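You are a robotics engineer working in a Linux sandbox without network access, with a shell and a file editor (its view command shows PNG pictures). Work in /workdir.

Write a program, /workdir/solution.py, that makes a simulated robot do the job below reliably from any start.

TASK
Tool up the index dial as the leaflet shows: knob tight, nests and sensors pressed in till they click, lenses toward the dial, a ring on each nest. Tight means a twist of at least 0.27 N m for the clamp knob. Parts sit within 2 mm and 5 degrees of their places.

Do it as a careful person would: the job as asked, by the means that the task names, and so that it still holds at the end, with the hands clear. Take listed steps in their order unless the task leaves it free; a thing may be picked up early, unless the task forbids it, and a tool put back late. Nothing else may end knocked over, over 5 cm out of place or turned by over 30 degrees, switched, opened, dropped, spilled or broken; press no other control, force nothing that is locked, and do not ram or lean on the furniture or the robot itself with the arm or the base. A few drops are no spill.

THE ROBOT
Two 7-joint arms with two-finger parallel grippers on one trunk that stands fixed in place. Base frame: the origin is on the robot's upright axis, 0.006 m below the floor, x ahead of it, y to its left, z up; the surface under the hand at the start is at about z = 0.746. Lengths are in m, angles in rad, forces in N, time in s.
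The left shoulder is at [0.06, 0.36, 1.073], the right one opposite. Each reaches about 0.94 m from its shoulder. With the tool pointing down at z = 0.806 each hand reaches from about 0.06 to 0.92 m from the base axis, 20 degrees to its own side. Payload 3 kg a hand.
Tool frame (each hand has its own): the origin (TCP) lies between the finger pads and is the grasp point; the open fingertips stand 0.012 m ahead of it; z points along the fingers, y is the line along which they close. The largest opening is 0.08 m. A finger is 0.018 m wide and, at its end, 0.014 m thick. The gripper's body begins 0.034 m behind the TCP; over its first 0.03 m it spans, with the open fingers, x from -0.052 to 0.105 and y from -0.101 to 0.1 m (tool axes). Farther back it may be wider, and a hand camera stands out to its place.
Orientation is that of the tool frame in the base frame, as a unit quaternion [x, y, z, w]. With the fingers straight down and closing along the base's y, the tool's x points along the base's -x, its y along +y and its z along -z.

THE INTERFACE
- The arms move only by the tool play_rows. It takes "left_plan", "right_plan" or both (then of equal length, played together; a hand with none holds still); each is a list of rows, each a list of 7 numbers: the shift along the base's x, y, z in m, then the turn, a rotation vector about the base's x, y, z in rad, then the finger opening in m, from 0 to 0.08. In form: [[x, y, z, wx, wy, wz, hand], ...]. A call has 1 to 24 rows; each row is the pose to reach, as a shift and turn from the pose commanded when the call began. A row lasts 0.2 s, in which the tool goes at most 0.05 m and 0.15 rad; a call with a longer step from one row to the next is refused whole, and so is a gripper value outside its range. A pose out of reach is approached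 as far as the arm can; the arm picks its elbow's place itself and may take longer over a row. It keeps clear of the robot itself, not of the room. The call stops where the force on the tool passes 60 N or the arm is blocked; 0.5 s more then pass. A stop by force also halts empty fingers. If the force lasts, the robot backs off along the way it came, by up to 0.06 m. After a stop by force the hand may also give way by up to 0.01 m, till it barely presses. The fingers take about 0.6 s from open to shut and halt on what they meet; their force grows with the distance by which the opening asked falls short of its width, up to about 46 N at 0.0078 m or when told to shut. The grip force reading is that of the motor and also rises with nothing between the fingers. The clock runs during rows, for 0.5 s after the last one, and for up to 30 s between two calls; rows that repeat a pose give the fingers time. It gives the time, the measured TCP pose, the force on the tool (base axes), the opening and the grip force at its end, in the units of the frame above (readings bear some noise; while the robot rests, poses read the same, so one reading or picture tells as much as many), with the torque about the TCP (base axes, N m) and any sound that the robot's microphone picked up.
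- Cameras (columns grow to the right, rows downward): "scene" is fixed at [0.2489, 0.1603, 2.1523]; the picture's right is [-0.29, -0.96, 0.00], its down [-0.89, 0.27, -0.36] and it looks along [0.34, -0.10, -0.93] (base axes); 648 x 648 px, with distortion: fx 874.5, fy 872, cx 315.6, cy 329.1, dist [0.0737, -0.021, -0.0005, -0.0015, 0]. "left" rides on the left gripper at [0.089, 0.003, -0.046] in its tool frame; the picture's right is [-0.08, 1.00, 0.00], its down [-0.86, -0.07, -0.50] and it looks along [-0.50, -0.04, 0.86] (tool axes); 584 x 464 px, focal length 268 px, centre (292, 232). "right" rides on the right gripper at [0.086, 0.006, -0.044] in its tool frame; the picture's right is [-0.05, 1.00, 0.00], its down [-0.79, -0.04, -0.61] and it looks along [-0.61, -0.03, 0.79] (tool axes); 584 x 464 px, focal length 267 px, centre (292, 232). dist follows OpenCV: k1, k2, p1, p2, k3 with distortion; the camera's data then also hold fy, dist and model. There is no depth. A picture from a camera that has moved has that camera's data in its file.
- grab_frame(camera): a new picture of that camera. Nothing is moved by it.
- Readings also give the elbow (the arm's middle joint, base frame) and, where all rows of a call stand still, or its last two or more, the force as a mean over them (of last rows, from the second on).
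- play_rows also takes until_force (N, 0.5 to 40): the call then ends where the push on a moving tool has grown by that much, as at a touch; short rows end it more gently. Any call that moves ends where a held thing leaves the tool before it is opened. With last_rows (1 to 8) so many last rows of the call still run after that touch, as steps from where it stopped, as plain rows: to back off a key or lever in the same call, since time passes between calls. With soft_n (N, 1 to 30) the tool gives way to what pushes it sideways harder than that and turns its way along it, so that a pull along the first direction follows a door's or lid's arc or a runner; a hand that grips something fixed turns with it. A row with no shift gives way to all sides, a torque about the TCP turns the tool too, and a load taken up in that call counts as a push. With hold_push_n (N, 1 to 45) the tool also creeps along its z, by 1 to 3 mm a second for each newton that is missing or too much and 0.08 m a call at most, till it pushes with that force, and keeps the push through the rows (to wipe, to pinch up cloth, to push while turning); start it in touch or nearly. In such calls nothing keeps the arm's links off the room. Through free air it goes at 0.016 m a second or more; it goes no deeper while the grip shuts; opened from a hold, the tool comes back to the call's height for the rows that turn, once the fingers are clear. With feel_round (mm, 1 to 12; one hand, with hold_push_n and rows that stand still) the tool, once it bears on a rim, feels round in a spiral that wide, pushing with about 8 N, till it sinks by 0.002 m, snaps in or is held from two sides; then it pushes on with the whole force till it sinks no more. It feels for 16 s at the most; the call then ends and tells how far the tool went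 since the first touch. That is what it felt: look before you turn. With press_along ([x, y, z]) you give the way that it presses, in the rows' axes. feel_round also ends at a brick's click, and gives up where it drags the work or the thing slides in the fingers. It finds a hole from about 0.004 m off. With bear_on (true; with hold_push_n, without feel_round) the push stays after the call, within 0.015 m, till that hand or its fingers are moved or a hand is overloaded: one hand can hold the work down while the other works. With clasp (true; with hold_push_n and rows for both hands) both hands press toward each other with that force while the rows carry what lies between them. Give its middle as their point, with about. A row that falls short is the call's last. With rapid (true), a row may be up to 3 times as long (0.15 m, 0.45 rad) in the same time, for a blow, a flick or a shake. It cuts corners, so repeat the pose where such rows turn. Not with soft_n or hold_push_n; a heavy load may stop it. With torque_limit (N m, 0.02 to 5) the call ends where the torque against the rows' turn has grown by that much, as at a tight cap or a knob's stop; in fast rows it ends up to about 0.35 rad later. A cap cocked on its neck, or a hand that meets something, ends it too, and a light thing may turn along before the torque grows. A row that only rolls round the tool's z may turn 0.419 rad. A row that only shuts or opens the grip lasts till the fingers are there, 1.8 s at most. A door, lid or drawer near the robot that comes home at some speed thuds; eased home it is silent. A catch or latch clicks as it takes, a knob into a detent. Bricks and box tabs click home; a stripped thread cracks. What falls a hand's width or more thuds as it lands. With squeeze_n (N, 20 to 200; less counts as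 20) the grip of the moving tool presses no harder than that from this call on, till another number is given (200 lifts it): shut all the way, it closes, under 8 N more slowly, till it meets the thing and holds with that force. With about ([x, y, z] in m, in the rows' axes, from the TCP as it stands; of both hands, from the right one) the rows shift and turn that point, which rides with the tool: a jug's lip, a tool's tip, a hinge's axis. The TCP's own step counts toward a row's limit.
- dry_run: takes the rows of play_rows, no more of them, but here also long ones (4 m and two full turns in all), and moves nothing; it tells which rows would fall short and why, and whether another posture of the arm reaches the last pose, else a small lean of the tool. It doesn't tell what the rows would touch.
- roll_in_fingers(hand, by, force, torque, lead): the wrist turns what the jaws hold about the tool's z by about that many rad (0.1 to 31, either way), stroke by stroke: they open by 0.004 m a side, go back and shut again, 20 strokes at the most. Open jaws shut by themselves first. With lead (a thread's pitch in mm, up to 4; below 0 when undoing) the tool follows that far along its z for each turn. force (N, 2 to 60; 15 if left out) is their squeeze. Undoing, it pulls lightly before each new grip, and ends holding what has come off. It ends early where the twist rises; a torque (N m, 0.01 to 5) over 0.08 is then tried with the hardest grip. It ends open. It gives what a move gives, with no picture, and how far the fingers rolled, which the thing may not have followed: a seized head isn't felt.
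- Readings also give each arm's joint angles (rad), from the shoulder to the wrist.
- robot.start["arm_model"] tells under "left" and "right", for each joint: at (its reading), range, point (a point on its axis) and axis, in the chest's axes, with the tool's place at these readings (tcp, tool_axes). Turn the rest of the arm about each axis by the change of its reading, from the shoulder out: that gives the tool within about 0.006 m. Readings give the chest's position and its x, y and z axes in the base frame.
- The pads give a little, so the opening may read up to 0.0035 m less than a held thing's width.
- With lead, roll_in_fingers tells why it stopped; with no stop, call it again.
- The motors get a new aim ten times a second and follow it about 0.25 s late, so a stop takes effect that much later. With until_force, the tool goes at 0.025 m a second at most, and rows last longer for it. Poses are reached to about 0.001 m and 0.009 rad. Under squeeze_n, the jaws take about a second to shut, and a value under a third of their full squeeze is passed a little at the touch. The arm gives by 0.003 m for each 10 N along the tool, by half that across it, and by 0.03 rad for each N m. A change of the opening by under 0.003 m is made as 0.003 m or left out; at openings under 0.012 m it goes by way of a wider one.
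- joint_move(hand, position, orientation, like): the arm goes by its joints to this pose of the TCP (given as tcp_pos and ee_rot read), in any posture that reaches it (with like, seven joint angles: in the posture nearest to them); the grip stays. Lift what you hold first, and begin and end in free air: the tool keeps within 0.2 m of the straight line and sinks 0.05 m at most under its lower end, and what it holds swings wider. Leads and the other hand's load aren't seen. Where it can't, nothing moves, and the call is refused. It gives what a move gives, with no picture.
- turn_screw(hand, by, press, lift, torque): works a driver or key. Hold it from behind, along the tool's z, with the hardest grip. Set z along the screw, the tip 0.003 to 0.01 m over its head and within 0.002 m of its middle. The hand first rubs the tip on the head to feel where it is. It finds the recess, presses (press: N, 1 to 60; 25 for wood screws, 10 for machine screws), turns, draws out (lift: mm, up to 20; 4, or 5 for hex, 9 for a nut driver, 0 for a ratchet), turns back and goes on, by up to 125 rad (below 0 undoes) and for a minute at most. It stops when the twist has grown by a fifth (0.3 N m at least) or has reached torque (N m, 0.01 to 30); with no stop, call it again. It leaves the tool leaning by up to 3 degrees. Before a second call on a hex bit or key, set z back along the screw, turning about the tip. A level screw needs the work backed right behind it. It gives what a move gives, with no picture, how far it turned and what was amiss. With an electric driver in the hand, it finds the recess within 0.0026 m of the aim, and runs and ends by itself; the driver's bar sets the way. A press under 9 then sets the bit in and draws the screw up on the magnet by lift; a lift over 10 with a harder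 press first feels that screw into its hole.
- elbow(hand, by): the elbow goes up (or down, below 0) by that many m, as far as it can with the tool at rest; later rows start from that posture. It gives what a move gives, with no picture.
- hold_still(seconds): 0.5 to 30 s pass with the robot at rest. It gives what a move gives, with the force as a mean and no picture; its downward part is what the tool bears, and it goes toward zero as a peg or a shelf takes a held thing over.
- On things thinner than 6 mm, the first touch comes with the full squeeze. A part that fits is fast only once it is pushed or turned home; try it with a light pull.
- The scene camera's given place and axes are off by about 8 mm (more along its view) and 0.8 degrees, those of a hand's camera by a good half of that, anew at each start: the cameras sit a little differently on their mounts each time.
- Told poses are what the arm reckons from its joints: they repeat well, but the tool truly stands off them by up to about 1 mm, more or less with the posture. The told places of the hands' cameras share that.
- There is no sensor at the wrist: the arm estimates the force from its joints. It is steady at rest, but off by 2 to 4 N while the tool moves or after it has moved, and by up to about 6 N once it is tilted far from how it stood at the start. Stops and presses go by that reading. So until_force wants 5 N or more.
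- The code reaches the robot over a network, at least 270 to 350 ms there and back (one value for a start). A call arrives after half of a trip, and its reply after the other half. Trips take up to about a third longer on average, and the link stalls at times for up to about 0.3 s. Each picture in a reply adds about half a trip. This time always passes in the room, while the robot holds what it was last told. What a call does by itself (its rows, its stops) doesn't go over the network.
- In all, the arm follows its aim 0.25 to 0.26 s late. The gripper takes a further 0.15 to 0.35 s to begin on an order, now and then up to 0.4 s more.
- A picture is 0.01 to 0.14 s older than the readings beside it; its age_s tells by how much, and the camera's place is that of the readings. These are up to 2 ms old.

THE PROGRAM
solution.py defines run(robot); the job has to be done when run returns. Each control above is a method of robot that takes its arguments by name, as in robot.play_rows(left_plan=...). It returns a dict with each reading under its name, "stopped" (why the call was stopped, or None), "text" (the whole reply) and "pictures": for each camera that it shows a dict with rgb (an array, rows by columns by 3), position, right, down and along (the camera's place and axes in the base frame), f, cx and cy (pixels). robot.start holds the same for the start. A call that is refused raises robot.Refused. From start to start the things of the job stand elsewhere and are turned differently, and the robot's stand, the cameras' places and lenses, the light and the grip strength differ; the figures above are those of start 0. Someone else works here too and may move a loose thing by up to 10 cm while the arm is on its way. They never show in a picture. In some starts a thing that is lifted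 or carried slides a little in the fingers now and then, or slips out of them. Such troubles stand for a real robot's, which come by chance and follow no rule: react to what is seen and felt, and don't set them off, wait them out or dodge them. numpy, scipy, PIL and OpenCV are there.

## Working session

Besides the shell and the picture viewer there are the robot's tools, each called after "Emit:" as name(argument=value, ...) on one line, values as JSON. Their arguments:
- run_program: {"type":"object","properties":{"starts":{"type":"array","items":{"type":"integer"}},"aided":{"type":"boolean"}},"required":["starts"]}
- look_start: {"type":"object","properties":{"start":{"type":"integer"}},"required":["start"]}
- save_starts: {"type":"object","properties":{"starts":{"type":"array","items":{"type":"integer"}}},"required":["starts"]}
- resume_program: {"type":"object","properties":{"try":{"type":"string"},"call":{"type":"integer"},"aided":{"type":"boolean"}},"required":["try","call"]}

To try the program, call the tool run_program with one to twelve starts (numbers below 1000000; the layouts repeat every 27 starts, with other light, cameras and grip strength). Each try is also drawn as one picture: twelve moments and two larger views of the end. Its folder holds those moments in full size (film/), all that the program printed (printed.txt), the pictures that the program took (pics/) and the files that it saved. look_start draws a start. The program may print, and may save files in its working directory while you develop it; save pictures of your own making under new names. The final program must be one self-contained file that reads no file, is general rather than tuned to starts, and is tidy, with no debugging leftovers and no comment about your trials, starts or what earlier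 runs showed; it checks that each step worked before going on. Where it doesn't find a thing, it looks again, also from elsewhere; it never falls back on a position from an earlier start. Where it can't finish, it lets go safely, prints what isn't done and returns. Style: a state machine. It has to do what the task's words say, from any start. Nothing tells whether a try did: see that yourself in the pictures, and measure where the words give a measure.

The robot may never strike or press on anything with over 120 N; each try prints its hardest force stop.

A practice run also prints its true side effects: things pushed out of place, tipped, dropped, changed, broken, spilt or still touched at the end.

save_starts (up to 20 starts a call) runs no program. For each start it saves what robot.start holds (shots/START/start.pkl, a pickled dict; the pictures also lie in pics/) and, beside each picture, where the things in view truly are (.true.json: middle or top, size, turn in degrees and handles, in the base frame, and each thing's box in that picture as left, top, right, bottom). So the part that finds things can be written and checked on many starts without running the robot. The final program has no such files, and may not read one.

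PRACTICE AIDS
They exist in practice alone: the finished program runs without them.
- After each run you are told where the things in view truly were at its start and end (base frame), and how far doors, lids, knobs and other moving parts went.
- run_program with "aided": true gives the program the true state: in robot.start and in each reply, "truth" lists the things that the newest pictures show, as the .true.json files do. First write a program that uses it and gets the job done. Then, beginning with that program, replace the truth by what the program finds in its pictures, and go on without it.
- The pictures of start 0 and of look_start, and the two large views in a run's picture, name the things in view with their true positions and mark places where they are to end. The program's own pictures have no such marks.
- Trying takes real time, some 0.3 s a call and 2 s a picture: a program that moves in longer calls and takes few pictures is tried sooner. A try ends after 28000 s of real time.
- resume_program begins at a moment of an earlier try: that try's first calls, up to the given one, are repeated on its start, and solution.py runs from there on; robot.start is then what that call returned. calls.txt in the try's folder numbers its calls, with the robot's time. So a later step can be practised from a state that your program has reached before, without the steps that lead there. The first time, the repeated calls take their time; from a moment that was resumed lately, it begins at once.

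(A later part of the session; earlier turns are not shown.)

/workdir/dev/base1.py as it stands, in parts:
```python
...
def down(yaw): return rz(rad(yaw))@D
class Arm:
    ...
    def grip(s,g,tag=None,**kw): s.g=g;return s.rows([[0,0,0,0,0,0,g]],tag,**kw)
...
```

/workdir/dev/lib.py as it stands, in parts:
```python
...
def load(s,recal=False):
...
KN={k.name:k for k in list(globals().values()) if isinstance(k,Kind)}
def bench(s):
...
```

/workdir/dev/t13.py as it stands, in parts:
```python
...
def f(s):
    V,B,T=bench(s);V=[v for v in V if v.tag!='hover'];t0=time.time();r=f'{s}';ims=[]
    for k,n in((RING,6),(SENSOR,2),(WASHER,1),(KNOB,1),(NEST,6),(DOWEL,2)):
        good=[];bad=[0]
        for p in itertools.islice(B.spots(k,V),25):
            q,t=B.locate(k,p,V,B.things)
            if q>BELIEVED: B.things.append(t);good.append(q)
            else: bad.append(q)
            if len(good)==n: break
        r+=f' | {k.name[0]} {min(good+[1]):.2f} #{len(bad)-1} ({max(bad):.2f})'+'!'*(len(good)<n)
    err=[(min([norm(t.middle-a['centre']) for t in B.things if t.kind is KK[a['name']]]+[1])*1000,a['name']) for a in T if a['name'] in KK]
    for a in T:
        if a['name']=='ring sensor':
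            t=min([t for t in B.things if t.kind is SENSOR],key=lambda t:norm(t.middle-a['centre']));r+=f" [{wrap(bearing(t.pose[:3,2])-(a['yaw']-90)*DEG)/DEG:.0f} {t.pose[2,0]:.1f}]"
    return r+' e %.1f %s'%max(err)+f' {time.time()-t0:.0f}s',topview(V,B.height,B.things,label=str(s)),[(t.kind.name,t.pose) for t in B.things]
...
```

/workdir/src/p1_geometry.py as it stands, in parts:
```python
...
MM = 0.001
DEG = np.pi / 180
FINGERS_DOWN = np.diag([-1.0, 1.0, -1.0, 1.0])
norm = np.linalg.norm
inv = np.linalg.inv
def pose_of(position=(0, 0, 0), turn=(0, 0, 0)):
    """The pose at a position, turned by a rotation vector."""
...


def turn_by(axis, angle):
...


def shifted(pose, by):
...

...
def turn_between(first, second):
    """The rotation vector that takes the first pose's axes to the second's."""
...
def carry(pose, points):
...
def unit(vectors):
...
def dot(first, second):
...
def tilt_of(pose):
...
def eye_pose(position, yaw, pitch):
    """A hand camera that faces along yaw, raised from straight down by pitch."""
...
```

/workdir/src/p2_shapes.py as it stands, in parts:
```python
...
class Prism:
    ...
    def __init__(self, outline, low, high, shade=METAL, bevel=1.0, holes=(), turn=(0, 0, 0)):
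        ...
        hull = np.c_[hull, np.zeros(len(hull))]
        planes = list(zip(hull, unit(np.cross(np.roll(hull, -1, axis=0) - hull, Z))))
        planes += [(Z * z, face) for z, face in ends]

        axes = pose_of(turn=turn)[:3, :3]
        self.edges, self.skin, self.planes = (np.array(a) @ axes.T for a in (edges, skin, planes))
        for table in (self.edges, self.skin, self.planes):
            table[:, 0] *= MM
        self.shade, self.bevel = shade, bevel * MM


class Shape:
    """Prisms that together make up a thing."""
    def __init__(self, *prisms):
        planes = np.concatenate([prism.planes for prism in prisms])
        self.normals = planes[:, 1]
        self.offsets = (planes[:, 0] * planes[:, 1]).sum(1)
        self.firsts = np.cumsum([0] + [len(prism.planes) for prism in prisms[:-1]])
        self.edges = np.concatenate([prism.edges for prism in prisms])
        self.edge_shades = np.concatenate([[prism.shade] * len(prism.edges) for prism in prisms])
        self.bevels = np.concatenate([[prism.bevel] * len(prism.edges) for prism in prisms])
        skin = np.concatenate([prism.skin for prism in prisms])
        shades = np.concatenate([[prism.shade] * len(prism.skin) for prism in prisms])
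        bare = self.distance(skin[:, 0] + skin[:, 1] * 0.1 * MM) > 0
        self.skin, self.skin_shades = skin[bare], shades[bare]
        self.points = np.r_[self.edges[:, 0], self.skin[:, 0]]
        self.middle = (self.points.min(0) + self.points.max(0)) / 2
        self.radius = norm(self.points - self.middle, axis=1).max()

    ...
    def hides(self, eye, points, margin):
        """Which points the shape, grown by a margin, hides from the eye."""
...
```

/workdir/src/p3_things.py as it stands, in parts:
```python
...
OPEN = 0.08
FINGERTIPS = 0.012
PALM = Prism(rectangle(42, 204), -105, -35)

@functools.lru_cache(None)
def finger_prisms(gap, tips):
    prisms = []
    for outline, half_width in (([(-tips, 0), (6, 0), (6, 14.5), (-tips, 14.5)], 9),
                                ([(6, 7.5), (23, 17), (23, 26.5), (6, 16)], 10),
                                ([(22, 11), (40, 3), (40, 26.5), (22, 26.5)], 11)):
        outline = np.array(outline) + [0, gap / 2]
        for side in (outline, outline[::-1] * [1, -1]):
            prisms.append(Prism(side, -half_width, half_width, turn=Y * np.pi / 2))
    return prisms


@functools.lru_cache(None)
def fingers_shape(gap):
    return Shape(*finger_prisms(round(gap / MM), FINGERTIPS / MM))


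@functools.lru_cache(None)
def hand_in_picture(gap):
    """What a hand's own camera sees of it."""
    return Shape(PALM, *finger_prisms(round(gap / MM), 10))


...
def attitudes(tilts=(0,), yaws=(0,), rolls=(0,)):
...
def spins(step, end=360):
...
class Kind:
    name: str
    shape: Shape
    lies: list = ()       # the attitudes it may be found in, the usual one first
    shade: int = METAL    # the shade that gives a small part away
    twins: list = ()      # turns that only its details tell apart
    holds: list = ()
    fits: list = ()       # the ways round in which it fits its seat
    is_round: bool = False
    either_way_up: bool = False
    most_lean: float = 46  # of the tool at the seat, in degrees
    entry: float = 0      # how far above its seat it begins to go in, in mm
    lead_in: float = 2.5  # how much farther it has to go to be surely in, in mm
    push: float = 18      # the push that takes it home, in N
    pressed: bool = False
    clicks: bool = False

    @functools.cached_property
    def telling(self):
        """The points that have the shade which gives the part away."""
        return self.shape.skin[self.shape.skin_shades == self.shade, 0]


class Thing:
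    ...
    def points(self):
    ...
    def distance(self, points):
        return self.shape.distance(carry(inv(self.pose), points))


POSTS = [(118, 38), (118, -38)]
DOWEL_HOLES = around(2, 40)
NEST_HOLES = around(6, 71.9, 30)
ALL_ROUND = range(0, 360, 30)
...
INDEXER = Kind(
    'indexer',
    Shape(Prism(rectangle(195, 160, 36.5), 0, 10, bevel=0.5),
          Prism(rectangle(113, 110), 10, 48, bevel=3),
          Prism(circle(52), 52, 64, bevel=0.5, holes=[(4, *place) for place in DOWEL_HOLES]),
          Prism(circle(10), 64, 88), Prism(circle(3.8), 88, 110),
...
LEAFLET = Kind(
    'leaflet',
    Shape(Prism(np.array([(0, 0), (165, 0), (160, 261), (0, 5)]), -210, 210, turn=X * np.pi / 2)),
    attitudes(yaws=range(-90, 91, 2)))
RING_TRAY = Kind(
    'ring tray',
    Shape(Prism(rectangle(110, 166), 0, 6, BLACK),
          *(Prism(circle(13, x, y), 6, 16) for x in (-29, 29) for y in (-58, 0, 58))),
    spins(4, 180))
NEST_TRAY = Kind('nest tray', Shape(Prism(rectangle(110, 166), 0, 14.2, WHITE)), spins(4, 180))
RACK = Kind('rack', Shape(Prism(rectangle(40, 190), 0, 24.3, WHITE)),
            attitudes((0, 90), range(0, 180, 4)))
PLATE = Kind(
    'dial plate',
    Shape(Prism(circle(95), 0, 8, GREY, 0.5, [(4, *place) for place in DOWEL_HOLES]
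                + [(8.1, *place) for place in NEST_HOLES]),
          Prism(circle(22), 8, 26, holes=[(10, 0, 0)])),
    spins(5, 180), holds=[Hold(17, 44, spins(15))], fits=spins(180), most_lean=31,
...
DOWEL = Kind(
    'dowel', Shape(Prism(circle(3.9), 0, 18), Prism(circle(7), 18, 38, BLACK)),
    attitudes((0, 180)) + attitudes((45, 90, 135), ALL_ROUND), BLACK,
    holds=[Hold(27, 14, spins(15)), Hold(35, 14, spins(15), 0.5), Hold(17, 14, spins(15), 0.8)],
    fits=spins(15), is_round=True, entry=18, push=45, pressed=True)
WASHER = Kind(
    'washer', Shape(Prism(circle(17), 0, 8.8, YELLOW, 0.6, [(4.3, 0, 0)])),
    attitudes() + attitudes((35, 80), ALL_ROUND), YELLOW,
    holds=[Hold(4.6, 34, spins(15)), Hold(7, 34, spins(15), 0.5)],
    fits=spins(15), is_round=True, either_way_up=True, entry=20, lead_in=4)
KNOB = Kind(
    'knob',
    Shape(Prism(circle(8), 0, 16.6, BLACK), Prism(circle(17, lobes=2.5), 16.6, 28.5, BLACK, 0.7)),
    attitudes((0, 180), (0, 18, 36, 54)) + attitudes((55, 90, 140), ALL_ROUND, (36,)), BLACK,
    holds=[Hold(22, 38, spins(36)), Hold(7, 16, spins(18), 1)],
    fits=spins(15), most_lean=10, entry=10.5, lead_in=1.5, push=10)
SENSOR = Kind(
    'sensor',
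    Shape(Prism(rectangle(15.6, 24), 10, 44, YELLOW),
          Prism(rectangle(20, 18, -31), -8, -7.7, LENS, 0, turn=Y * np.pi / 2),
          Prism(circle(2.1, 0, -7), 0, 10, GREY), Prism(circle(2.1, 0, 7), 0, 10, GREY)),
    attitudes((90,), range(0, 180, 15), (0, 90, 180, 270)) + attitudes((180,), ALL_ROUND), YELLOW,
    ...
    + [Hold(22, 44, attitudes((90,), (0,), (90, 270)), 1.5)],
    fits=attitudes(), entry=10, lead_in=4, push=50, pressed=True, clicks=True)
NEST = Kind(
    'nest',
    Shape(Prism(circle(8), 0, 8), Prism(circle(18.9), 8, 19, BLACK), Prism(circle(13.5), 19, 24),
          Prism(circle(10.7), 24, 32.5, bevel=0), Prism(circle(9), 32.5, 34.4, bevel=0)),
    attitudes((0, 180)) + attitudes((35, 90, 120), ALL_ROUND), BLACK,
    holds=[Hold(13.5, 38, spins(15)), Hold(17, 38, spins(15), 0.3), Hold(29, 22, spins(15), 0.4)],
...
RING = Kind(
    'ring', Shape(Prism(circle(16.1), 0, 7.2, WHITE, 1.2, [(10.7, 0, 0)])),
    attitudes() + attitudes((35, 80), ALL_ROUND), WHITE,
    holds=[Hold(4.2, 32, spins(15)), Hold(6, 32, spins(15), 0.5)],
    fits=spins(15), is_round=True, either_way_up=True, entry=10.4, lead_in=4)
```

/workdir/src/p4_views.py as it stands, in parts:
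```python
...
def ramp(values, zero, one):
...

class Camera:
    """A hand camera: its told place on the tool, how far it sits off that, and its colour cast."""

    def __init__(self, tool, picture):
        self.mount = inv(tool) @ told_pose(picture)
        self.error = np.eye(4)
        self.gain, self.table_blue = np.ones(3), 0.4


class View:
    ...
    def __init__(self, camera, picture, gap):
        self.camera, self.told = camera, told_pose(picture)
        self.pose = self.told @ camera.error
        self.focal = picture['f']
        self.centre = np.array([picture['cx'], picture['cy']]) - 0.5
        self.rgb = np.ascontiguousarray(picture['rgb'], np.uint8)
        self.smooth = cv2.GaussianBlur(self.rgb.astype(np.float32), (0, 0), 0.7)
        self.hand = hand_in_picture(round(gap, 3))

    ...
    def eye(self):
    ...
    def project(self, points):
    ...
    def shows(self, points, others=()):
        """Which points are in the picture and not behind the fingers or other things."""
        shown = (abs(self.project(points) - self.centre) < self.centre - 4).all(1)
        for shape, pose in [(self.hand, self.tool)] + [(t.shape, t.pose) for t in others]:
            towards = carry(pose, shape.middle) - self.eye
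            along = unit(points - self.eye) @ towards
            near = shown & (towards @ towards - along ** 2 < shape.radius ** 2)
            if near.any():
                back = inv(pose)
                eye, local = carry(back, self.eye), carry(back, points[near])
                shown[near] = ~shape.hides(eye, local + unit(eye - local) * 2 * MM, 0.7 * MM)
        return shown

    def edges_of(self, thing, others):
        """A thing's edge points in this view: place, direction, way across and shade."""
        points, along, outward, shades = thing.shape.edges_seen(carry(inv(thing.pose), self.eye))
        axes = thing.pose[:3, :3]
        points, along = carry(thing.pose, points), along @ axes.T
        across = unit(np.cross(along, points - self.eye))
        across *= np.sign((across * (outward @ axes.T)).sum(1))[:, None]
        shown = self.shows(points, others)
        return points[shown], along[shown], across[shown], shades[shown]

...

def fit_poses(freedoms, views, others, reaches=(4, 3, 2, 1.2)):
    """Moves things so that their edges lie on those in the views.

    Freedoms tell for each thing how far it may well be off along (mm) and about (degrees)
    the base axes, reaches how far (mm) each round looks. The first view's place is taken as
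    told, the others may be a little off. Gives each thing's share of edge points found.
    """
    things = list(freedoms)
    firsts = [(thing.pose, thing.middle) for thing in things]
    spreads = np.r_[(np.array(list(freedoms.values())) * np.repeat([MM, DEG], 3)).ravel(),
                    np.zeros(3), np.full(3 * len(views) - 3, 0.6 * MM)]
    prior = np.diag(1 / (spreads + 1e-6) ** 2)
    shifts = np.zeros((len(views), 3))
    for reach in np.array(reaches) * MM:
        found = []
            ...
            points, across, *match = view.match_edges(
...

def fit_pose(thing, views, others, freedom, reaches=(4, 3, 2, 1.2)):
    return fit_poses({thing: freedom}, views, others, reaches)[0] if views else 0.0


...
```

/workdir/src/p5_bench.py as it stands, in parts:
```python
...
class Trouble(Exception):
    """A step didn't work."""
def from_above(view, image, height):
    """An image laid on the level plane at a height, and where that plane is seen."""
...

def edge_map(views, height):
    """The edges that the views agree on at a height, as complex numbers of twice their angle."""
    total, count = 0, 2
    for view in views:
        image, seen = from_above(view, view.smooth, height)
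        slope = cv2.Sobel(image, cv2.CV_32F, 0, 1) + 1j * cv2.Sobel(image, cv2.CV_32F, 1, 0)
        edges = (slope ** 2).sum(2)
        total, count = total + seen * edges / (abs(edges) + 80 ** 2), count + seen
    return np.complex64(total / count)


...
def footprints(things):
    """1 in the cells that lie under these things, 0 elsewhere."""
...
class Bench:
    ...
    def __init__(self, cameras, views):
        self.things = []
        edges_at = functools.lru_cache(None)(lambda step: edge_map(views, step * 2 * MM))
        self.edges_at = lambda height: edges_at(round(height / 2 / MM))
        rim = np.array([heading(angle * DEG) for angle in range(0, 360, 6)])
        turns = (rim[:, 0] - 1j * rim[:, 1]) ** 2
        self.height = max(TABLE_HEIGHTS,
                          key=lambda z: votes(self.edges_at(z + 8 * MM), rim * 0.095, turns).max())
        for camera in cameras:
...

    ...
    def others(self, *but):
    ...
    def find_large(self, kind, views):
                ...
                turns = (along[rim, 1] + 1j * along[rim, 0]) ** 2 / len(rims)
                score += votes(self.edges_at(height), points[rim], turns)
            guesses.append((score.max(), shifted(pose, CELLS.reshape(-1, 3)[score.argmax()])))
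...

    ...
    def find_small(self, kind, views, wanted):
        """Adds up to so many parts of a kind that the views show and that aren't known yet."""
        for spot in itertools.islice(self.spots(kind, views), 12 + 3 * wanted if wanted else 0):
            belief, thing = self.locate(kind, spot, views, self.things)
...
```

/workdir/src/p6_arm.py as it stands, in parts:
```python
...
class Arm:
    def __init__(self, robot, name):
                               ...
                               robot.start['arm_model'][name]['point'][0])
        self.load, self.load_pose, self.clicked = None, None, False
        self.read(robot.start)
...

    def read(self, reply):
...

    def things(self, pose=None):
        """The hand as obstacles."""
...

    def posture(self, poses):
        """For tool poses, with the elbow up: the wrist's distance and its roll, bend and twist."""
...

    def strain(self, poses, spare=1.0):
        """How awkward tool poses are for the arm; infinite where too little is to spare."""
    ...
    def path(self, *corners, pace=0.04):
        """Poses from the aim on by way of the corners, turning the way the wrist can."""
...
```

```bash
cd /workdir && python - <<'E'
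p='src/p2_shapes.py';s=open(p).read()
s=s.replace('''        self.shade, self.bevel = shade, bevel * MM
''','''        self.corners = np.r_[corners + Z * low, corners + Z * high] @ axes.T * MM
        self.shade, self.bevel = shade, bevel * MM
''')
s=s.replace('''        self.points = np.r_[self.edges[:, 0], self.skin[:, 0]]
''','''        self.points = np.r_[self.edges[:, 0], self.skin[:, 0]]
        self.corners = np.concatenate([prism.corners for prism in prisms])
''')
open(p,'w').write(s)

p='src/p3_things.py';s=open(p).read()
s=s.replace('''        return self.shape.distance(carry(inv(self.pose), points))

''','''        return self.shape.distance(carry(inv(self.pose), points))

    def at(self, pose):
        return Thing(self.kind, pose)

''')
s+='''
STOCK = {INDEXER: 1, PLATE: 1, LEAFLET: 1, RING_TRAY: 1, NEST_TRAY: 1, RACK: 1,
         RING: 6, SENSOR: 2, WASHER: 1, KNOB: 1, NEST: 6, DOWEL: 2}
'''
open(p,'w').write(s)

p='src/p4_views.py';s=open(p).read()
old=s[s.index("        shown = (abs(self.project(points) - self.centre) < self.centre - 4).all(1)"):s.index("    def edges_of")]
s=s.replace(old,'''        framed = (abs(self.project(points) - self.centre) < self.centre - 4).all(1)
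        hand = Thing(Kind('hand', self.hand), self.tool)
        return framed & in_sight(self.eye, points, [hand, *others])

''')
s=s.replace('''class Camera:''','''def in_sight(eye, points, things):
    """Which points none of the things hides from an eye."""
    shown = np.ones(len(points), bool)
    for thing in things:
        towards = thing.middle - eye
        along = unit(points - eye) @ towards
        near = shown & (towards @ towards - along ** 2 < thing.shape.radius ** 2)
        if near.any():
            back = inv(thing.pose)
            source, local = carry(back, eye), carry(back, points[near])
            shown[near] = ~thing.shape.hides(source, local + unit(source - local) * 2 * MM, 0.7 * MM)
    return shown


class Camera:''')
s=s.replace('''def fit_poses(freedoms, views, others, reaches=(4, 3, 2, 1.2)):''','''def fit_poses(freedoms, views, others, reaches=(4, 3, 2, 1.2), frame=np.eye(4)):''')
s=s.replace('''    the base axes, reaches''','''    a frame's axes, reaches''')
s=s.replace('''    prior = np.diag(1 / (spreads + 1e-6) ** 2)
''','''    axes = np.kron(np.eye(len(spreads) // 3), frame[:3, :3])
    prior = axes / (spreads + 1e-6) ** 2 @ axes.T
''')
s=s.replace('''def fit_pose(thing, views, others, freedom, reaches=(4, 3, 2, 1.2)):
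    return fit_poses({thing: freedom}, views, others, reaches)[0] if views else 0.0''','''def fit_pose(thing, views, others, freedom, *more, **options):
    return fit_poses({thing: freedom}, views, others, *more, **options)[0] if views else 0.0''')
open(p,'w').write(s)

p='src/p5_bench.py';s=open(p).read()
s=s.replace('''def edge_map(views, height):
    """The edges that the views agree on at a height, as complex numbers of twice their angle."""
    total, count = 0, 2
    for view in views:
        image, seen = from_above(view, view.smooth, height)''','''def edge_map(views, height):
    """The edges that the views agree on at a height, as complex numbers of twice their angle."""
    return edges_at_level(tuple(views), 2 * round(height / 2, 3))


@functools.lru_cache(30)
def edges_at_level(views, height):
    total, count = 0, 2
    for view in views:
        image, seen = from_above(view, view.smooth, height)''')
s=s.replace('''        edges_at = functools.lru_cache(None)(lambda step: edge_map(views, step * 2 * MM))
        self.edges_at = lambda height: edges_at(round(height / 2 / MM))
''','')
s=s.replace('self.edges_at(z + 8 * MM)','edge_map(views, z + 8 * MM)').replace('self.edges_at(height)','edge_map(views, height)')
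s=s.replace('12 + 3 * wanted if wanted else 0','18 + 4 * wanted if wanted else 0')
open(p,'w').write(s)
E
cd dev && sed -i 's/B.spots(k,V),25/B.spots(k,V),18+4*n/' t13.py && time python t13.py "range(54,81)"
```

```text
54 | r 0.59 #0 (0.00) | s 0.35 #1 (0.06) | w 0.64 #0 (0.00) | k 0.47 #2 (0.16) | n 0.26 #1 (0.00) | d 0.50 #2 (0.05) [0 1.0] [-0 1.0] e 1.9 sample ring 17s
55 | r 0.60 #0 (0.00) | s 0.39 #1 (0.06) | w 0.66 #0 (0.00) | k 0.59 #0 (0.00) | n 0.39 #4 (0.12) | d 0.47 #1 (0.07) [23 0.0] [-1 1.0] e 1.9 sample ring 18s
56 | r 0.54 #0 (0.00) | s 0.53 #1 (0.06) | w 0.44 #0 (0.00) | k 0.55 #1 (0.14) | n 0.37 #3 (0.08) | d 0.55 #1 (0.00) [-0 1.0] [0 1.0] e 1.7 clamp knob 17s
57 | r 0.55 #0 (0.00) | s 0.41 #1 (0.06) | w 0.68 #0 (0.00) | k 0.48 #2 (0.10) | n 0.28 #17 (0.11) | d 0.60 #1 (0.00) [-0 1.0] [1 1.0] e 2.0 clamp knob 25s
58 | r 0.60 #0 (0.00) | s 0.44 #1 (0.06) | w 0.45 #0 (0.00) | k 0.59 #0 (0.00) | n 0.42 #0 (0.00) | d 0.59 #0 (0.00) [-0 1.0] [0 1.0] e 1.7 clamp knob 15s
59 | r 0.64 #0 (0.00) | s 0.53 #2 (0.07) | w 0.67 #0 (0.00) | k 0.45 #0 (0.00) | n 0.37 #0 (0.00) | d 0.48 #0 (0.00) [0 1.0] [0 1.0] e 2.2 clamp knob 16s
60 | r 0.61 #0 (0.00) | s 0.36 #0 (0.00) | w 0.37 #0 (0.00) | k 0.46 #0 (0.00) | n 0.43 #0 (0.00) | d 0.35 #5 (0.08) [-1 1.0] [-0 1.0] e 2.1 clamp knob 15s
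61 | r 0.59 #0 (0.00) | s 0.55 #1 (0.05) | w 0.52 #0 (0.00) | k 0.70 #0 (0.00) | n 0.46 #0 (0.00) | d 0.56 #8 (0.15) [-0 1.0] [0 1.0] e 1.1 sample ring 18s
62 | r 0.55 #0 (0.00) | s 0.47 #1 (0.05) | w 0.46 #0 (0.00) | k 0.56 #0 (0.00) | n 0.39 #0 (0.00) | d 0.50 #8 (0.16) [-1 1.0] [-1 1.0] e 2.0 clamp knob 17s
63 | r 0.67 #0 (0.00) | s 0.36 #1 (0.07) | w 0.58 #0 (0.00) | k 0.48 #0 (0.00) | n 0.31 #2 (0.06) | d 0.41 #1 (0.00) [1 1.0] [1 1.0] e 1.9 clamp knob 17s
64 | r 0.60 #0 (0.00) | s 0.55 #1 (0.05) | w 0.42 #0 (0.00) | k 0.57 #0 (0.00) | n 0.36 #0 (0.00) | d 0.40 #1 (0.06) [0 1.0] [0 1.0] e 2.9 clamp knob 15s
65 | r 0.56 #0 (0.00) | s 0.42 #1 (0.07) | w 0.52 #0 (0.00) | k 0.66 #0 (0.00) | n 0.33 #0 (0.00) | d 0.50 #2 (0.07) [-1 1.0] [-1 1.0] e 3.3 clamp knob 15s
66 | r 0.56 #0 (0.00) | s 0.41 #1 (0.06) | w 0.36 #0 (0.00) | k 0.42 #2 (0.16) | n 0.34 #3 (0.16) | d 0.49 #1 (0.05) [-0 0.9] [0 1.0] e 3.1 clamp knob 17s
67 | r 0.53 #0 (0.00) | s 0.42 #1 (0.06) | w 0.71 #0 (0.00) | k 0.62 #0 (0.00) | n 0.36 #20 (0.11) | d 0.61 #1 (0.00) [-0 1.0] [83 0.0] e 3.1 clamp knob 24s
68 | r 0.59 #0 (0.00) | s 0.55 #1 (0.06) | w 0.30 #0 (0.00) | k 0.55 #0 (0.00) | n 0.30 #2 (0.07) | d 0.51 #3 (0.14) [-1 1.0] [0 1.0] e 2.8 clamp knob 15s
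69 | r 0.59 #0 (0.00) | s 0.46 #1 (0.07) | w 0.47 #0 (0.00) | k 0.56 #0 (0.00) | n 0.29 #2 (0.06) | d 0.44 #1 (0.00) [1 1.0] [-0 1.0] e 2.9 clamp knob 17s
70 | r 0.53 #1 (0.00) | s 0.45 #1 (0.05) | w 0.64 #0 (0.00) | k 0.60 #0 (0.00) | n 0.42 #8 (0.14) | d 0.56 #1 (0.06) [-1 1.0] [0 1.0] e 3.4 clamp knob 18s
71 | r 0.55 #0 (0.00) | s 0.42 #1 (0.06) | w 0.49 #0 (0.00) | k 0.56 #0 (0.00) | n 0.37 #2 (0.04) | d 0.58 #1 (0.08) [0 1.0] [-179 -1.0] e 2.2 pull dowel 16s
72 | r 0.55 #0 (0.00) | s 0.41 #1 (0.06) | w 0.50 #0 (0.00) | k 0.56 #0 (0.00) | n 0.28 #7 (0.19) | d 0.46 #3 (0.09) [-2 1.0] [1 1.0] e 2.5 clamp knob 20s
73 | r 0.60 #0 (0.00) | s 0.53 #1 (0.05) | w 0.57 #0 (0.00) | k 0.67 #0 (0.00) | n 0.33 #1 (0.10) | d 0.59 #1 (0.10) [0 1.0] [-0 1.0] e 3.2 clamp knob 17s
74 | r 0.50 #0 (0.00) | s 0.45 #1 (0.06) | w 0.65 #0 (0.00) | k 0.54 #0 (0.00) | n 0.32 #1 (0.01) | d 0.47 #0 (0.00) [0 1.0] [0 1.0] e 2.1 sample ring 15s
75 | r 0.57 #0 (0.00) | s 0.49 #0 (0.00) | w 0.46 #0 (0.00) | k 0.53 #0 (0.00) | n 0.37 #1 (0.03) | d 0.50 #1 (0.07) [-0 1.0] [1 1.0] e 2.8 clamp knob 15s
76 | r 0.55 #0 (0.00) | s 0.44 #1 (0.06) | w 0.44 #0 (0.00) | k 0.50 #0 (0.00) | n 0.39 #0 (0.00) | d 0.42 #0 (0.00) [-0 1.0] [2 1.0] e 2.8 clamp knob 15s
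77 | r 0.61 #0 (0.00) | s 0.35 #1 (0.06) | w 0.53 #0 (0.00) | k 0.58 #0 (0.00) | n 0.34 #9 (0.08) | d 0.47 #1 (0.00) [0 1.0] [-2 1.0] e 3.0 clamp knob 21s
78 | r 0.63 #0 (0.00) | s 0.46 #1 (0.05) | w 0.45 #0 (0.00) | k 0.52 #0 (0.00) | n 0.37 #0 (0.00) | d 0.54 #2 (0.09) [-0 1.0] [0 1.0] e 3.4 clamp knob 17s
79 | r 0.63 #0 (0.00) | s 0.43 #1 (0.06) | w 0.57 #0 (0.00) | k 0.58 #1 (0.15) | n 0.44 #0 (0.00) | d 0.47 #2 (0.01) [-0 1.0] [-0 1.0] e 3.7 clamp knob 17s
80 | r 0.68 #0 (0.00) | s 0.46 #1 (0.06) | w 0.58 #0 (0.00) | k 0.63 #0 (0.00) | n 0.42 #0 (0.00) | d 0.49 #1 (0.05) [0 1.0] [0 1.0] e 2.0 pull dowel 16s
real	4m33.504s
user	8m53.229s
sys	0m4.744s
```

```bash
cd /workdir && cat > src/p7_planning.py <<'E'


# ---------------------------------------------------------------------------
# Planning: how to hold a part, and by what way to bring it to its place
# ---------------------------------------------------------------------------

CLUMP = 0.025
HOVER = 0.055
MOST_PICK_LEAN = 62
NO_WAY = np.inf, None


def cheapest(bounds, work_out, best=NO_WAY, patience=500):
    """The cheapest (cost, result) that work_out gives for an index; bounds are the least costs."""
    for index in np.argsort(bounds)[:patience]:
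        if bounds[index] > best[0] - 0.15 or np.isinf(bounds[index]):
            break
        extra, result = work_out(index)
        if bounds[index] + extra < best[0]:
            best = bounds[index] + extra, result
    return best


@dataclass(eq=False)
class Grip:
    """A pose of the tool in a part's frame, and the part's width between the pads."""
    kind: Kind
    pose: np.ndarray
    width: float
    cost: float = 0

    @functools.cached_property
    def fouls(self):
        """Whether the part would meet the hand elsewhere than at the pads."""
        points = carry(inv(self.pose), self.kind.shape.points)
        return (fingers_shape(self.width).distance(points).min() < -1.2 * MM
                or (abs(points[points[:, 2] < -0.032, 0]) < 0.024).any())


@functools.lru_cache(None)
def grips_of(kind):
    return [Grip(kind, pose_of(Z * hold.height * MM) @ side @ turn_by(Y, lean * DEG) @ FINGERS_DOWN
                 @ pose_of(-Z * depth * MM), hold.width * MM, hold.cost + cost)
            for hold in kind.holds for side in hold.sides for lean in range(-165, 181, 15)
            for depth, cost in ((3, 0), (6, 0.1), (9, 0.5))]


@dataclass
class Access:
    """How the hand gets to a pose and away from it: with what opening, and by which side."""
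    pose: np.ndarray
    opening: float
    side: np.ndarray

    def back(self, distance=HOVER):
        return shifted(self.pose, self.side * distance)


@dataclass
class Way:
    """An arm picks a part, unless it holds it already, and brings it to a pose for the next step."""
    arm: Arm
    grip: Grip
    pick: Access
    step: str
    goal: np.ndarray
    end: Access
    next_grip: Grip = None
    take: Access = None


class Room:
    """Things and the table as obstacles."""

    def __init__(self, things, height=-np.inf):
        self.things, self.height, self.known = things, height, {}
        self.points = np.concatenate([thing.points for thing in things])
        cells = np.floor(self.points / CLUMP)
        _, firsts, self.clumps = np.unique(cells @ [1, 1e3, 1e6], True, True)
        self.middles = (cells[firsts] + 0.5) * CLUMP

    def clearance(self, shape, pose, enough):
        """How far a shape stays from the things, up to what is enough."""
        back = inv(pose)
        middles = carry(back, self.middles)
        near = norm(middles - shape.middle, axis=1) < shape.radius + enough + CLUMP
        near[near] = shape.distance(middles[near]) < enough + 0.87 * CLUMP
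        return shape.distance(carry(back, self.points[near[self.clumps]])).min(initial=enough)

    def headroom(self, shape, pose):
        return (shape.corners @ pose[2, :3]).min() + pose[2, 3] - self.height

    def crowding(self, shape, pose, least, enough):
        """The cost of a shape's being near things; infinite where it may touch them."""
        key = shape, least, (pose.round(4) + 0.0).tobytes()
        if key not in self.known:
            gap = self.clearance(shape, pose, enough) if self.headroom(shape, pose) > least else -1
            self.known[key] = 2 * (1 - gap / enough) ** 2 if gap > least else np.inf
        return self.known[key]

    def sweep(self, shape, pose, side, least, enough, first=0):
        """The worst crowding as a shape moves out from a pose; the margins are in mm."""
        worst = 0
        for distance in np.linspace(first, HOVER, 5):
            moved = shifted(pose, side * distance)
            worst = max(worst, self.crowding(shape, moved, least * MM, enough * MM))
            if np.isinf(worst):
                break
        return worst

    def access(self, arm, pose, width, sides, part=None, rooms=(20, 11, 5)):
        """The best way for the hand to reach round a part of a width and to get out, with its cost."""
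        def work_out(index):
            room, side = options[index]
            opening = min(width + room * MM, OPEN)
            sweeps = [(fingers_shape(opening), pose, side, 0.8, 5), (arm.body, pose, side, 3, 14),
                      (fingers_shape(width), pose, side, 0.3, 0.4)]
            if part:
                sweeps.append((part.shape, part.pose, side, -1, 1, 0.025))
            total = 0
            for sweep in sweeps:
                if total < np.inf:
                    total += self.sweep(*sweep)
            return total, Access(pose, opening, side)

        options = list(itertools.product(rooms, sides))
        costs = np.add.outer(0.3 * np.arange(len(rooms)) ** 2, 0.7 * np.arange(len(sides)))
        return cheapest(costs.ravel(), work_out)

    def route(self, arm, goal):
        """The corners of the lowest clear way from where an arm is to a goal."""
        shapes = [(thing.shape, inv(arm.pose) @ thing.pose) for thing in arm.things(with_load=True)]
        ends = arm.aim, goal

        def gap(pose, enough):
            return min(min(self.clearance(shape, pose @ place, enough),
                           self.headroom(shape, pose @ place)) for shape, place in shapes)

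        def is_clear(pose):
            away = min(norm((pose - end)[:2, 3]) + 0.1 * norm(turn_between(pose, end)) for end in ends)
            needed = min(0.018, at_ends + 0.2 * away)
            return gap(pose, needed) >= needed

        at_ends = min(gap(end, 3 * MM) for end in ends) - MM
        for pull, lift in itertools.product((0, 0.2, 0.4), np.arange(0, 0.34, 0.02)):
            tops = [shifted(end, Z * max(0, self.height + 0.05 + lift - end[2, 3])) for end in ends]
            pulled = [shifted(top, (arm.parking - top)[:3, 3] * pull) for top in tops]
            corners = tops[0], *pulled, tops[1], goal
            poses = arm.path(*corners, pace=0.015)
            if np.isfinite(arm.strain(poses, 0.2)).all() and all(map(is_clear, poses)):
                return corners
        raise Trouble(f'there is no clear way for the {arm.name} arm')

    def viewpoint(self, arm, spot, distance, views):
        """The cost and tool pose for a look at a spot, from another side than these views."""
        def work_out(index):
            hidden = 1 - in_sight(eyes[index, :3, 3], cloud, self.things).mean()
            return 4 * hidden + sum(self.crowding(thing.shape, tools[index], 0.012, 0.025)
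                                    for thing in arm.things()), tools[index]

        cloud = spot + np.r_[np.eye(3), -np.eye(3)[:2]] * 0.012
        yaws, pitches, ranges = np.array(list(itertools.product(
            np.arange(0, 360, 20) * DEG, np.array([25, 40, 55]) * DEG, (1, 1.25, 1.6)))).T
        eyes = np.array([eye_pose(spot, yaw, pitch) @ pose_of(-Z * distance * factor)
                         for yaw, pitch, factor in zip(yaws, pitches, ranges)])
        tools = eyes @ inv(arm.camera.mount)
        alike = sum(ramp(eyes[:, :3, 2] @ unit(spot - view.eye), 0.3, 1) ** 2 for view in views)
        return cheapest(arm.strain(tools, 2) + 2 * ranges + 3 * alike + 0.3 * pitches, work_out)


@functools.lru_cache(None)
def hand_as_room(arm, width):
    """A hand that holds a part of a width and then lets go of it, in the tool's frame."""
    shapes = arm.body, fingers_shape(width), fingers_shape(width + 11 * MM)
    return Room([Thing(Kind('hand', shape), np.eye(4)) for shape in shapes])


def effort(arm, tools, most_lean, weight=1.0):
    """The cost of tool poses by the arm's strain and their lean from straight down."""
    lean = np.arccos(np.clip(-tools[..., 2, 2], -1, 1)) / DEG
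    costs = np.where(lean < most_lean, weight * (lean / 45) ** 2, np.inf)
    costs[lean < most_lean] += arm.strain(tools[lean < most_lean])
    return costs


def poses_of(grips):
    return np.reshape([grip.pose for grip in grips], (-1, 4, 4))


class Planner:
    """Finds ways for one part. Tool poses near those that have failed cost more."""

    def __init__(self, arms, bench, part, home, failed=(), more_things=()):
        self.arms, self.bench, self.part, self.kind = arms, bench, part, part.kind
        self.homes, self.failed = home @ self.kind.fits, failed
        self.room = Room(bench.others(part) + list(more_things), bench.height)
        self.starts = {arm: self.first_grips(arm) for arm in arms}

    def distrust(self, tools):
        return sum(1.5 * ramp(norm(tools[..., :3, :3] - pose[:3, :3], axis=(-2, -1))
                              + 30 * norm(tools[..., :3, 3] - pose[:3, 3], axis=-1), 1.2, 0.3)
                   for pose in self.failed)

    def first_grips(self, arm):
        """The grips within an arm's reach as the part is now, and their least costs."""
        if any(other.load is self.part for other in self.arms):
            grips = [Grip(self.kind, inv(arm.load_pose), arm.load_width)] if arm.load else []
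            return grips, np.zeros(len(grips))
        grips = grips_of(self.kind)
        tools = self.part.pose @ poses_of(grips)
        costs = (effort(arm, tools, MOST_PICK_LEAN, 0.8) + self.distrust(tools)
                 + [grip.cost for grip in grips])
        return list(itertools.compress(grips, costs < np.inf)), costs[costs < np.inf]

    def pick(self, arm, grip):
        if arm.load:
            return 0, None
        if grip.fouls:
            return NO_WAY
        tool = self.part.pose @ grip.pose
        sides = [Z]
        if tool[2, 2] > -0.99:
            sides += [-tool[:3, 2], unit(-tool[:3, 2] * [1, 1, 0.2])]
        return self.room.access(arm, tool, grip.width, sides, self.part)

    def pick_cost(self):
        """How hard it is to get hold of the part at all."""
        best = NO_WAY
        for arm, (grips, costs) in self.starts.items():
            best = cheapest(costs, lambda index: self.pick(arm, grips[index]), best, None)
        return best[0]

    def endings(self, arm, grips, goals, most_lean):
        """For each grip, the least cost of setting the part down at one of the goals.

        Also gives the function that works out a grip's extra cost, its goal and its access.
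        """
        tools = goals @ poses_of(grips)[:, None]
        costs = effort(arm, tools, most_lean, 1.6) + self.distrust(tools)

        @functools.lru_cache(None)
        def work_out(index):
            def reach(goal):
                cost, end = self.room.access(arm, tools[index, goal], grips[index].width, [Z],
                                             rooms=(11, 6))
                return cost, (goals[goal], end)
            return cheapest(costs[index] - costs[index].min(), reach)

        return costs.min(1, initial=np.inf), work_out

    def carry_to(self, arm, goals, most_lean, step, toll, best):
        """The cheaper of the best way so far and an arm's bringing the part to one of the goals."""
        def work_out(index):
            first, pick = self.pick(arm, grips[index])
            last, ending = end(index) if first < np.inf else NO_WAY
            return first + last, ending and Way(arm, grips[index], pick, step, *ending)

        grips, costs = self.starts[arm]
        least, end = self.endings(arm, grips, goals, most_lean)
        return cheapest(costs + least + toll, work_out, best, None)

    def hand_over(self, giver, taker, best):
        """The cheaper of the best way so far and one arm's passing the part to the other."""
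        gives, give_costs = self.starts[giver]
        takes = grips_of(self.kind)
        least, end = self.endings(taker, takes, self.homes, self.kind.most_lean)
        usable = np.flatnonzero(least < np.inf)
        first, second = poses_of(gives)[:, None], poses_of(takes)[usable]
        angles = np.arccos(np.clip(dot(first[..., :3, 2], second[:, :3, 2]), -1, 1)) / DEG
        apart = norm((first @ [0, 0, 0.004, 1]) - (second @ [0, 0, 0.004, 1]), axis=-1)
        crossed = abs(dot(first[..., :3, 1], second[:, :3, 1])) < 0.5
        pairs = np.argwhere((angles > 100) & (angles < 155) & (crossed | (apart > 0.018)))
        bounds = (give_costs[:, None] + (least + [grip.cost for grip in takes])[usable])[tuple(pairs.T)]
        pick_at = functools.lru_cache(None)(lambda index: self.pick(giver, gives[index]))

        def work_out(index):
            give, take = gives[pairs[index, 0]], takes[usable[pairs[index, 1]]]
            steps = (lambda: NO_WAY if take.fouls else pick_at(pairs[index, 0]),
                     lambda: end(usable[pairs[index, 1]]),
                     lambda: self.hands_meet(giver, give, taker, take),
                     lambda: self.meeting_place(giver, give, taker, take))
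            total, results = 0, []
            for step in steps:
                cost, result = step()
                total, results = total + cost, results + [result]
                if np.isinf(total):
                    return NO_WAY
            pick, _, opening, goal = results
            leave, come = goal @ give.pose, goal @ take.pose
            return total, Way(giver, give, pick, 'hand over', goal,
                              Access(leave, give.width + 11 * MM, -leave[:3, 2]),
                              take, Access(come, opening, -come[:3, 2]))

        return cheapest(bounds + 2.5, work_out, best, 20000)

    @staticmethod
    def hands_meet(giver, give, taker, take):
        """The cost of both hands' holding the part, and the opening with which the taker comes."""
        room, pose = hand_as_room(giver, give.width), inv(give.pose) @ take.pose
        coming, access = room.access(taker, pose, take.width, [-pose[:3, 2]], rooms=(16, 10))
        leaving, _ = room.access(taker, pose, take.width, [Z], rooms=(0,)) if access else NO_WAY
        return coming + leaving, access and access.opening

    @functools.cached_property
    def meetings(self):
        """Poses over the table at which the hands may meet, and their costs."""
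        cells = CELLS[::20, ::25][self.bench.inland[::20, ::25] > 0.06]
        inland = self.bench.inland[::20, ::25][self.bench.inland[::20, ::25] > 0.06]
        turns = [pose_of(turn=np.array(turn) * DEG)
                 for turn in itertools.product((-20, 0, 20), (-25, 0, 25), (-50, -25, 0, 25, 50))]
        places = [(cell + Z * (self.bench.height + height), 4 * height - 0.4 + ramp(depth, 0.16, 0))
                  for cell, depth in zip(cells, inland) if abs(cell[1]) < 0.35 and cell[0] < 0.75
                  for height in (0.1, 0.14, 0.19, 0.25)]
        return (np.array([shifted(turn, place) for place, _ in places for turn in turns]),
                np.repeat([cost for _, cost in places], len(turns)))

    def meeting_place(self, giver, give, taker, take):
        """The part's pose while both hands hold it; the cost counts only where it is high."""
        def work_out(index):
            return sum(self.room.sweep(thing.shape, tool, -tool[:3, 2], 12, 25)
                       for arm, tool in ((giver, goals[index] @ give.pose),
                                         (taker, goals[index] @ take.pose))
                       for thing in arm.things()), goals[index]

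        up = -unit(give.pose[:3, 2] + take.pose[:3, 2])
        left = unit(take.pose[:3, 2] - give.pose[:3, 2]) * giver.side
        frame = pose_of(self.kind.shape.middle)
        frame[:3, :3] = np.c_[np.cross(left, up), left, up]
        meetings, costs = self.meetings
        goals = meetings @ inv(frame)
        costs = costs + effort(giver, goals @ give.pose, 95, 0.2) + effort(taker, goals @ take.pose, 95, 0.2)
        cost, goal = cheapest(costs, work_out)
        return max(0, cost - 3), goal

    def resting_places(self, arm, ghosts):
        """Poses on free spots of the table at which an arm may leave the part."""
        lies = self.kind.rests
        follower = min(self.arms, key=lambda arm: norm(self.homes[0, :3, 3] - arm.shoulder))
        if tilt_of(lies[0]) > 0.1:
            follower, = (other for other in self.arms if other is not follower)
        things = self.bench.things + ghosts
        tall = [thing for thing in things if thing.points[:, 2].max() > self.bench.height + 0.05
                and thing is not self.part]
        free, roomy = (cv2.distanceTransform(np.uint8(1 - footprints(some)), cv2.DIST_L2, 3) * CELL
                       - self.kind.shape.radius for some in (things, tall))
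        inland = self.bench.inland - self.kind.shape.radius
        costs = np.where((free > 0.012) & (roomy > 0.04) & (inland > 0.02), 0, np.inf)
        costs += 2 * ramp(free, 0.035, 0) + 2 * ramp(roomy, 0.1, 0) + ramp(inland, 0.08, 0)
        spots, costs = CELLS[::5, ::5].reshape(-1, 3) + Z * self.bench.height, costs[::5, ::5].ravel()
        for user in (arm, follower):
            costs += 3 * ramp(norm((spots - user.shoulder)[:, :2], axis=1), 0.72, 0.92)
        costs += norm(spots - self.part.middle, axis=1) + norm(spots - self.homes[0, :3, 3], axis=1)
        chosen = []
        while len(chosen) < 2 and costs.min() < np.inf:
            chosen.append(spots[costs.argmin()])
            costs[norm(spots - chosen[-1], axis=1) < 0.05] = np.inf
        return np.reshape([shifted(lie, spot - carry(lie, self.kind.shape.middle) * [1, 1, 0]
                                   - Z * carry(lie, self.kind.shape.corners)[:, 2].min())
                           for spot in chosen for lie in lies], (-1, 4, 4))

    def way_aside(self, ghosts, toll=0, best=NO_WAY):
        """The best way to set the part down where it is easy to get at, with its cost."""
        for arm in self.arms:
            if best[0] > toll and self.starts[arm][0]:
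                goals = self.resting_places(arm, ghosts)
                best = self.carry_to(arm, goals, MOST_PICK_LEAN, 'put down', toll, best)
        return best

    def way_home(self, ghosts, best=NO_WAY):
        """The best way to the part's seat, with its cost: straight, by both hands or by the table."""
        for arm in self.arms:
            best = self.carry_to(arm, self.homes, self.kind.most_lean, 'seat', 0, best)
        stands = tilt_of(self.kind.rests[0]) < 0.1
        for giver, taker in (self.arms, self.arms[::-1]):
            if best[0] > 4 and (tilt_of(self.part.pose) > 1 or not stands):
                best = self.hand_over(giver, taker, best)
        return self.way_aside(ghosts, 3.5 if stands else 7, best)
E
python - <<'E'
p='/workdir/src/p3_things.py';s=open(p).read()
s=s.replace('''    is_round: bool = False
''','''    rests: list = tuple(spins(30))  # the attitudes in which it may be put on the table
    is_round: bool = False
''')
s=s.replace('''    fits=attitudes(), entry=10, lead_in=4, push=50, pressed=True, clicks=True)''','''    fits=attitudes(), rests=attitudes((90,), ALL_ROUND, (0, 90, 180, 270)),
    entry=10, lead_in=4, push=50, pressed=True, clicks=True)''')
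s=s.replace('''@functools.lru_cache(None)
def fingers_shape(gap):
    return Shape(*finger_prisms(round(gap / MM), FINGERTIPS / MM))


@functools.lru_cache(None)
def hand_in_picture(gap):
    """What a hand's own camera sees of it."""
    return Shape(PALM, *finger_prisms(round(gap / MM), 10))
''','''def fingers_shape(gap):
    return hand_shape(round(gap / MM), FINGERTIPS / MM)


def hand_in_picture(gap):
    """What a hand's own camera sees of it."""
    return hand_shape(round(gap / MM), 10, PALM)
''')
s=s.replace('''def finger_prisms(gap, tips):
    prisms = []
''','''def hand_shape(gap, tips, *palm):
    prisms = list(palm)
''').replace('''turn=Y * np.pi / 2))
    return prisms
''','''turn=Y * np.pi / 2))
    return Shape(*prisms)
''')
open(p,'w').write(s)
p='/workdir/src/p4_views.py';s=open(p).read()
s=s.replace('hand_in_picture(round(gap, 3))','hand_in_picture(gap)')
open(p,'w').write(s)
p='/workdir/src/p6_arm.py';s=open(p).read()
old=s[s.index("    def things(self"):s.index("    def posture")]
s=s.replace(old,'''    def things(self, with_load=False):
        """The hand as obstacles."""
        hand = [Thing(Kind('hand', shape), self.pose) for shape in (self.body, fingers_shape(self.gap))]
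        return hand + [self.load] if with_load and self.load else hand

''')
s=s.replace("self.load, self.load_pose, self.clicked = None, None, False","self.load, self.load_pose, self.load_width = None, None, 0\n        self.clicked, self.way_out = False, None")
open(p,'w').write(s)
E
cd dev && cat > t17.py <<'E'
from lib import *
from multiprocessing import Pool
import types
cv2.setNumThreads(1)
A=pickle.load(open('../data/all.pkl','rb'))
def world(s):
    V,B,T=bench(s);B.things=[Thing(KN[n],p) for n,p in A[s]]
    rb=types.SimpleNamespace(start=pickle.load(open(f'/workdir/data/s{s}.pkl','rb'))['start'])
    return B,[Arm(rb,'left'),Arm(rb,'right')]
def lean(p): return round(180-tilt_of(p)/DEG)
def txt(c,w,t0):
    if w is None: return 'NONE!'
    return f"{w.arm.name[0]}{w.step[0]}{c:.1f}({lean(w.pick.pose)},{lean(w.end.pose)},w{w.grip.width*1000:.0f}+{(w.pick.opening-w.grip.width)*1000:.0f})"+(f'[{time.time()-t0:.0f}s]' if time.time()-t0>3 else '')
def f(s):
    B,arms=world(s);I=B.things[0].pose;r=f'{s}'
    L=[(PLATE,(0,0,64))]+[(DOWEL,(*p,54)) for p in DOWEL_HOLES]+[(WASHER,(0,0,90)),(KNOB,(0,0,99.5))]+[(SENSOR,(*p,57.5)) for p in POSTS]+[(NEST,(*p,64)) for p in NEST_HOLES]+[(RING,(*p,88.5)) for p in NEST_HOLES]
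    G=[Thing(k,I@pose_of(np.array(p)*MM)) for k,p in L];done=[]
    for t in B.things[6:]:
        if norm((t.middle-carry(I,X*.04))[:2])<.22:
            home=[g.pose for g in G if g.kind is t.kind][0];t0=time.time()
            a,b=Planner(arms,B,t,home).pick_cost(),Planner(arms,B,t,home,more_things=G).pick_cost()
            if b>a+.8 or a==np.inf:
                c,w=Planner(arms,B,t,home).way_aside(G);r+=f' CLEAR {t.kind.name} {a:.1f}>{b:.1f} '+txt(c,w,t0)
                if w: t.pose=w.goal
    for g in G:
        t0=time.time();best=NO_WAY;bt=None
        for t in B.others(*done):
            if t.kind is g.kind:
                c=Planner(arms,B,t,g.pose).way_home(G,best)
                if c[0]<best[0]: best,bt=c,t
                if best[0]<3: break
        if best[0]>2.5 or time.time()-t0>3: r+=f' {g.kind.name[:2]}:'+txt(*best,t0)
        if bt: bt.pose=g.pose;done.append(bt)
    print(r,flush=True)
if __name__=='__main__': Pool(2).map(f,eval(sys.argv[1]),1)
E
time timeout 550 python t17.py "[54,55]"
```

```text
54 CLEAR sensor 2.9>inf rp3.2(0,0,w24+11) CLEAR sensor inf>inf NONE! CLEAR nest 0.4>1.5 rp0.6(0,0,w38+20)[4s] se:rh5.5(15,47,w24+20) se:NONE!
55 CLEAR sensor inf>inf NONE! CLEAR nest inf>inf NONE! CLEAR nest 0.8>2.4 lp1.1(0,0,w22+20)[5s] se:rh4.4(15,72,w24+20)[6s] se:NONE! ne:NONE!
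real	0m33.309s
user	0m57.960s
sys	0m0.491s
```

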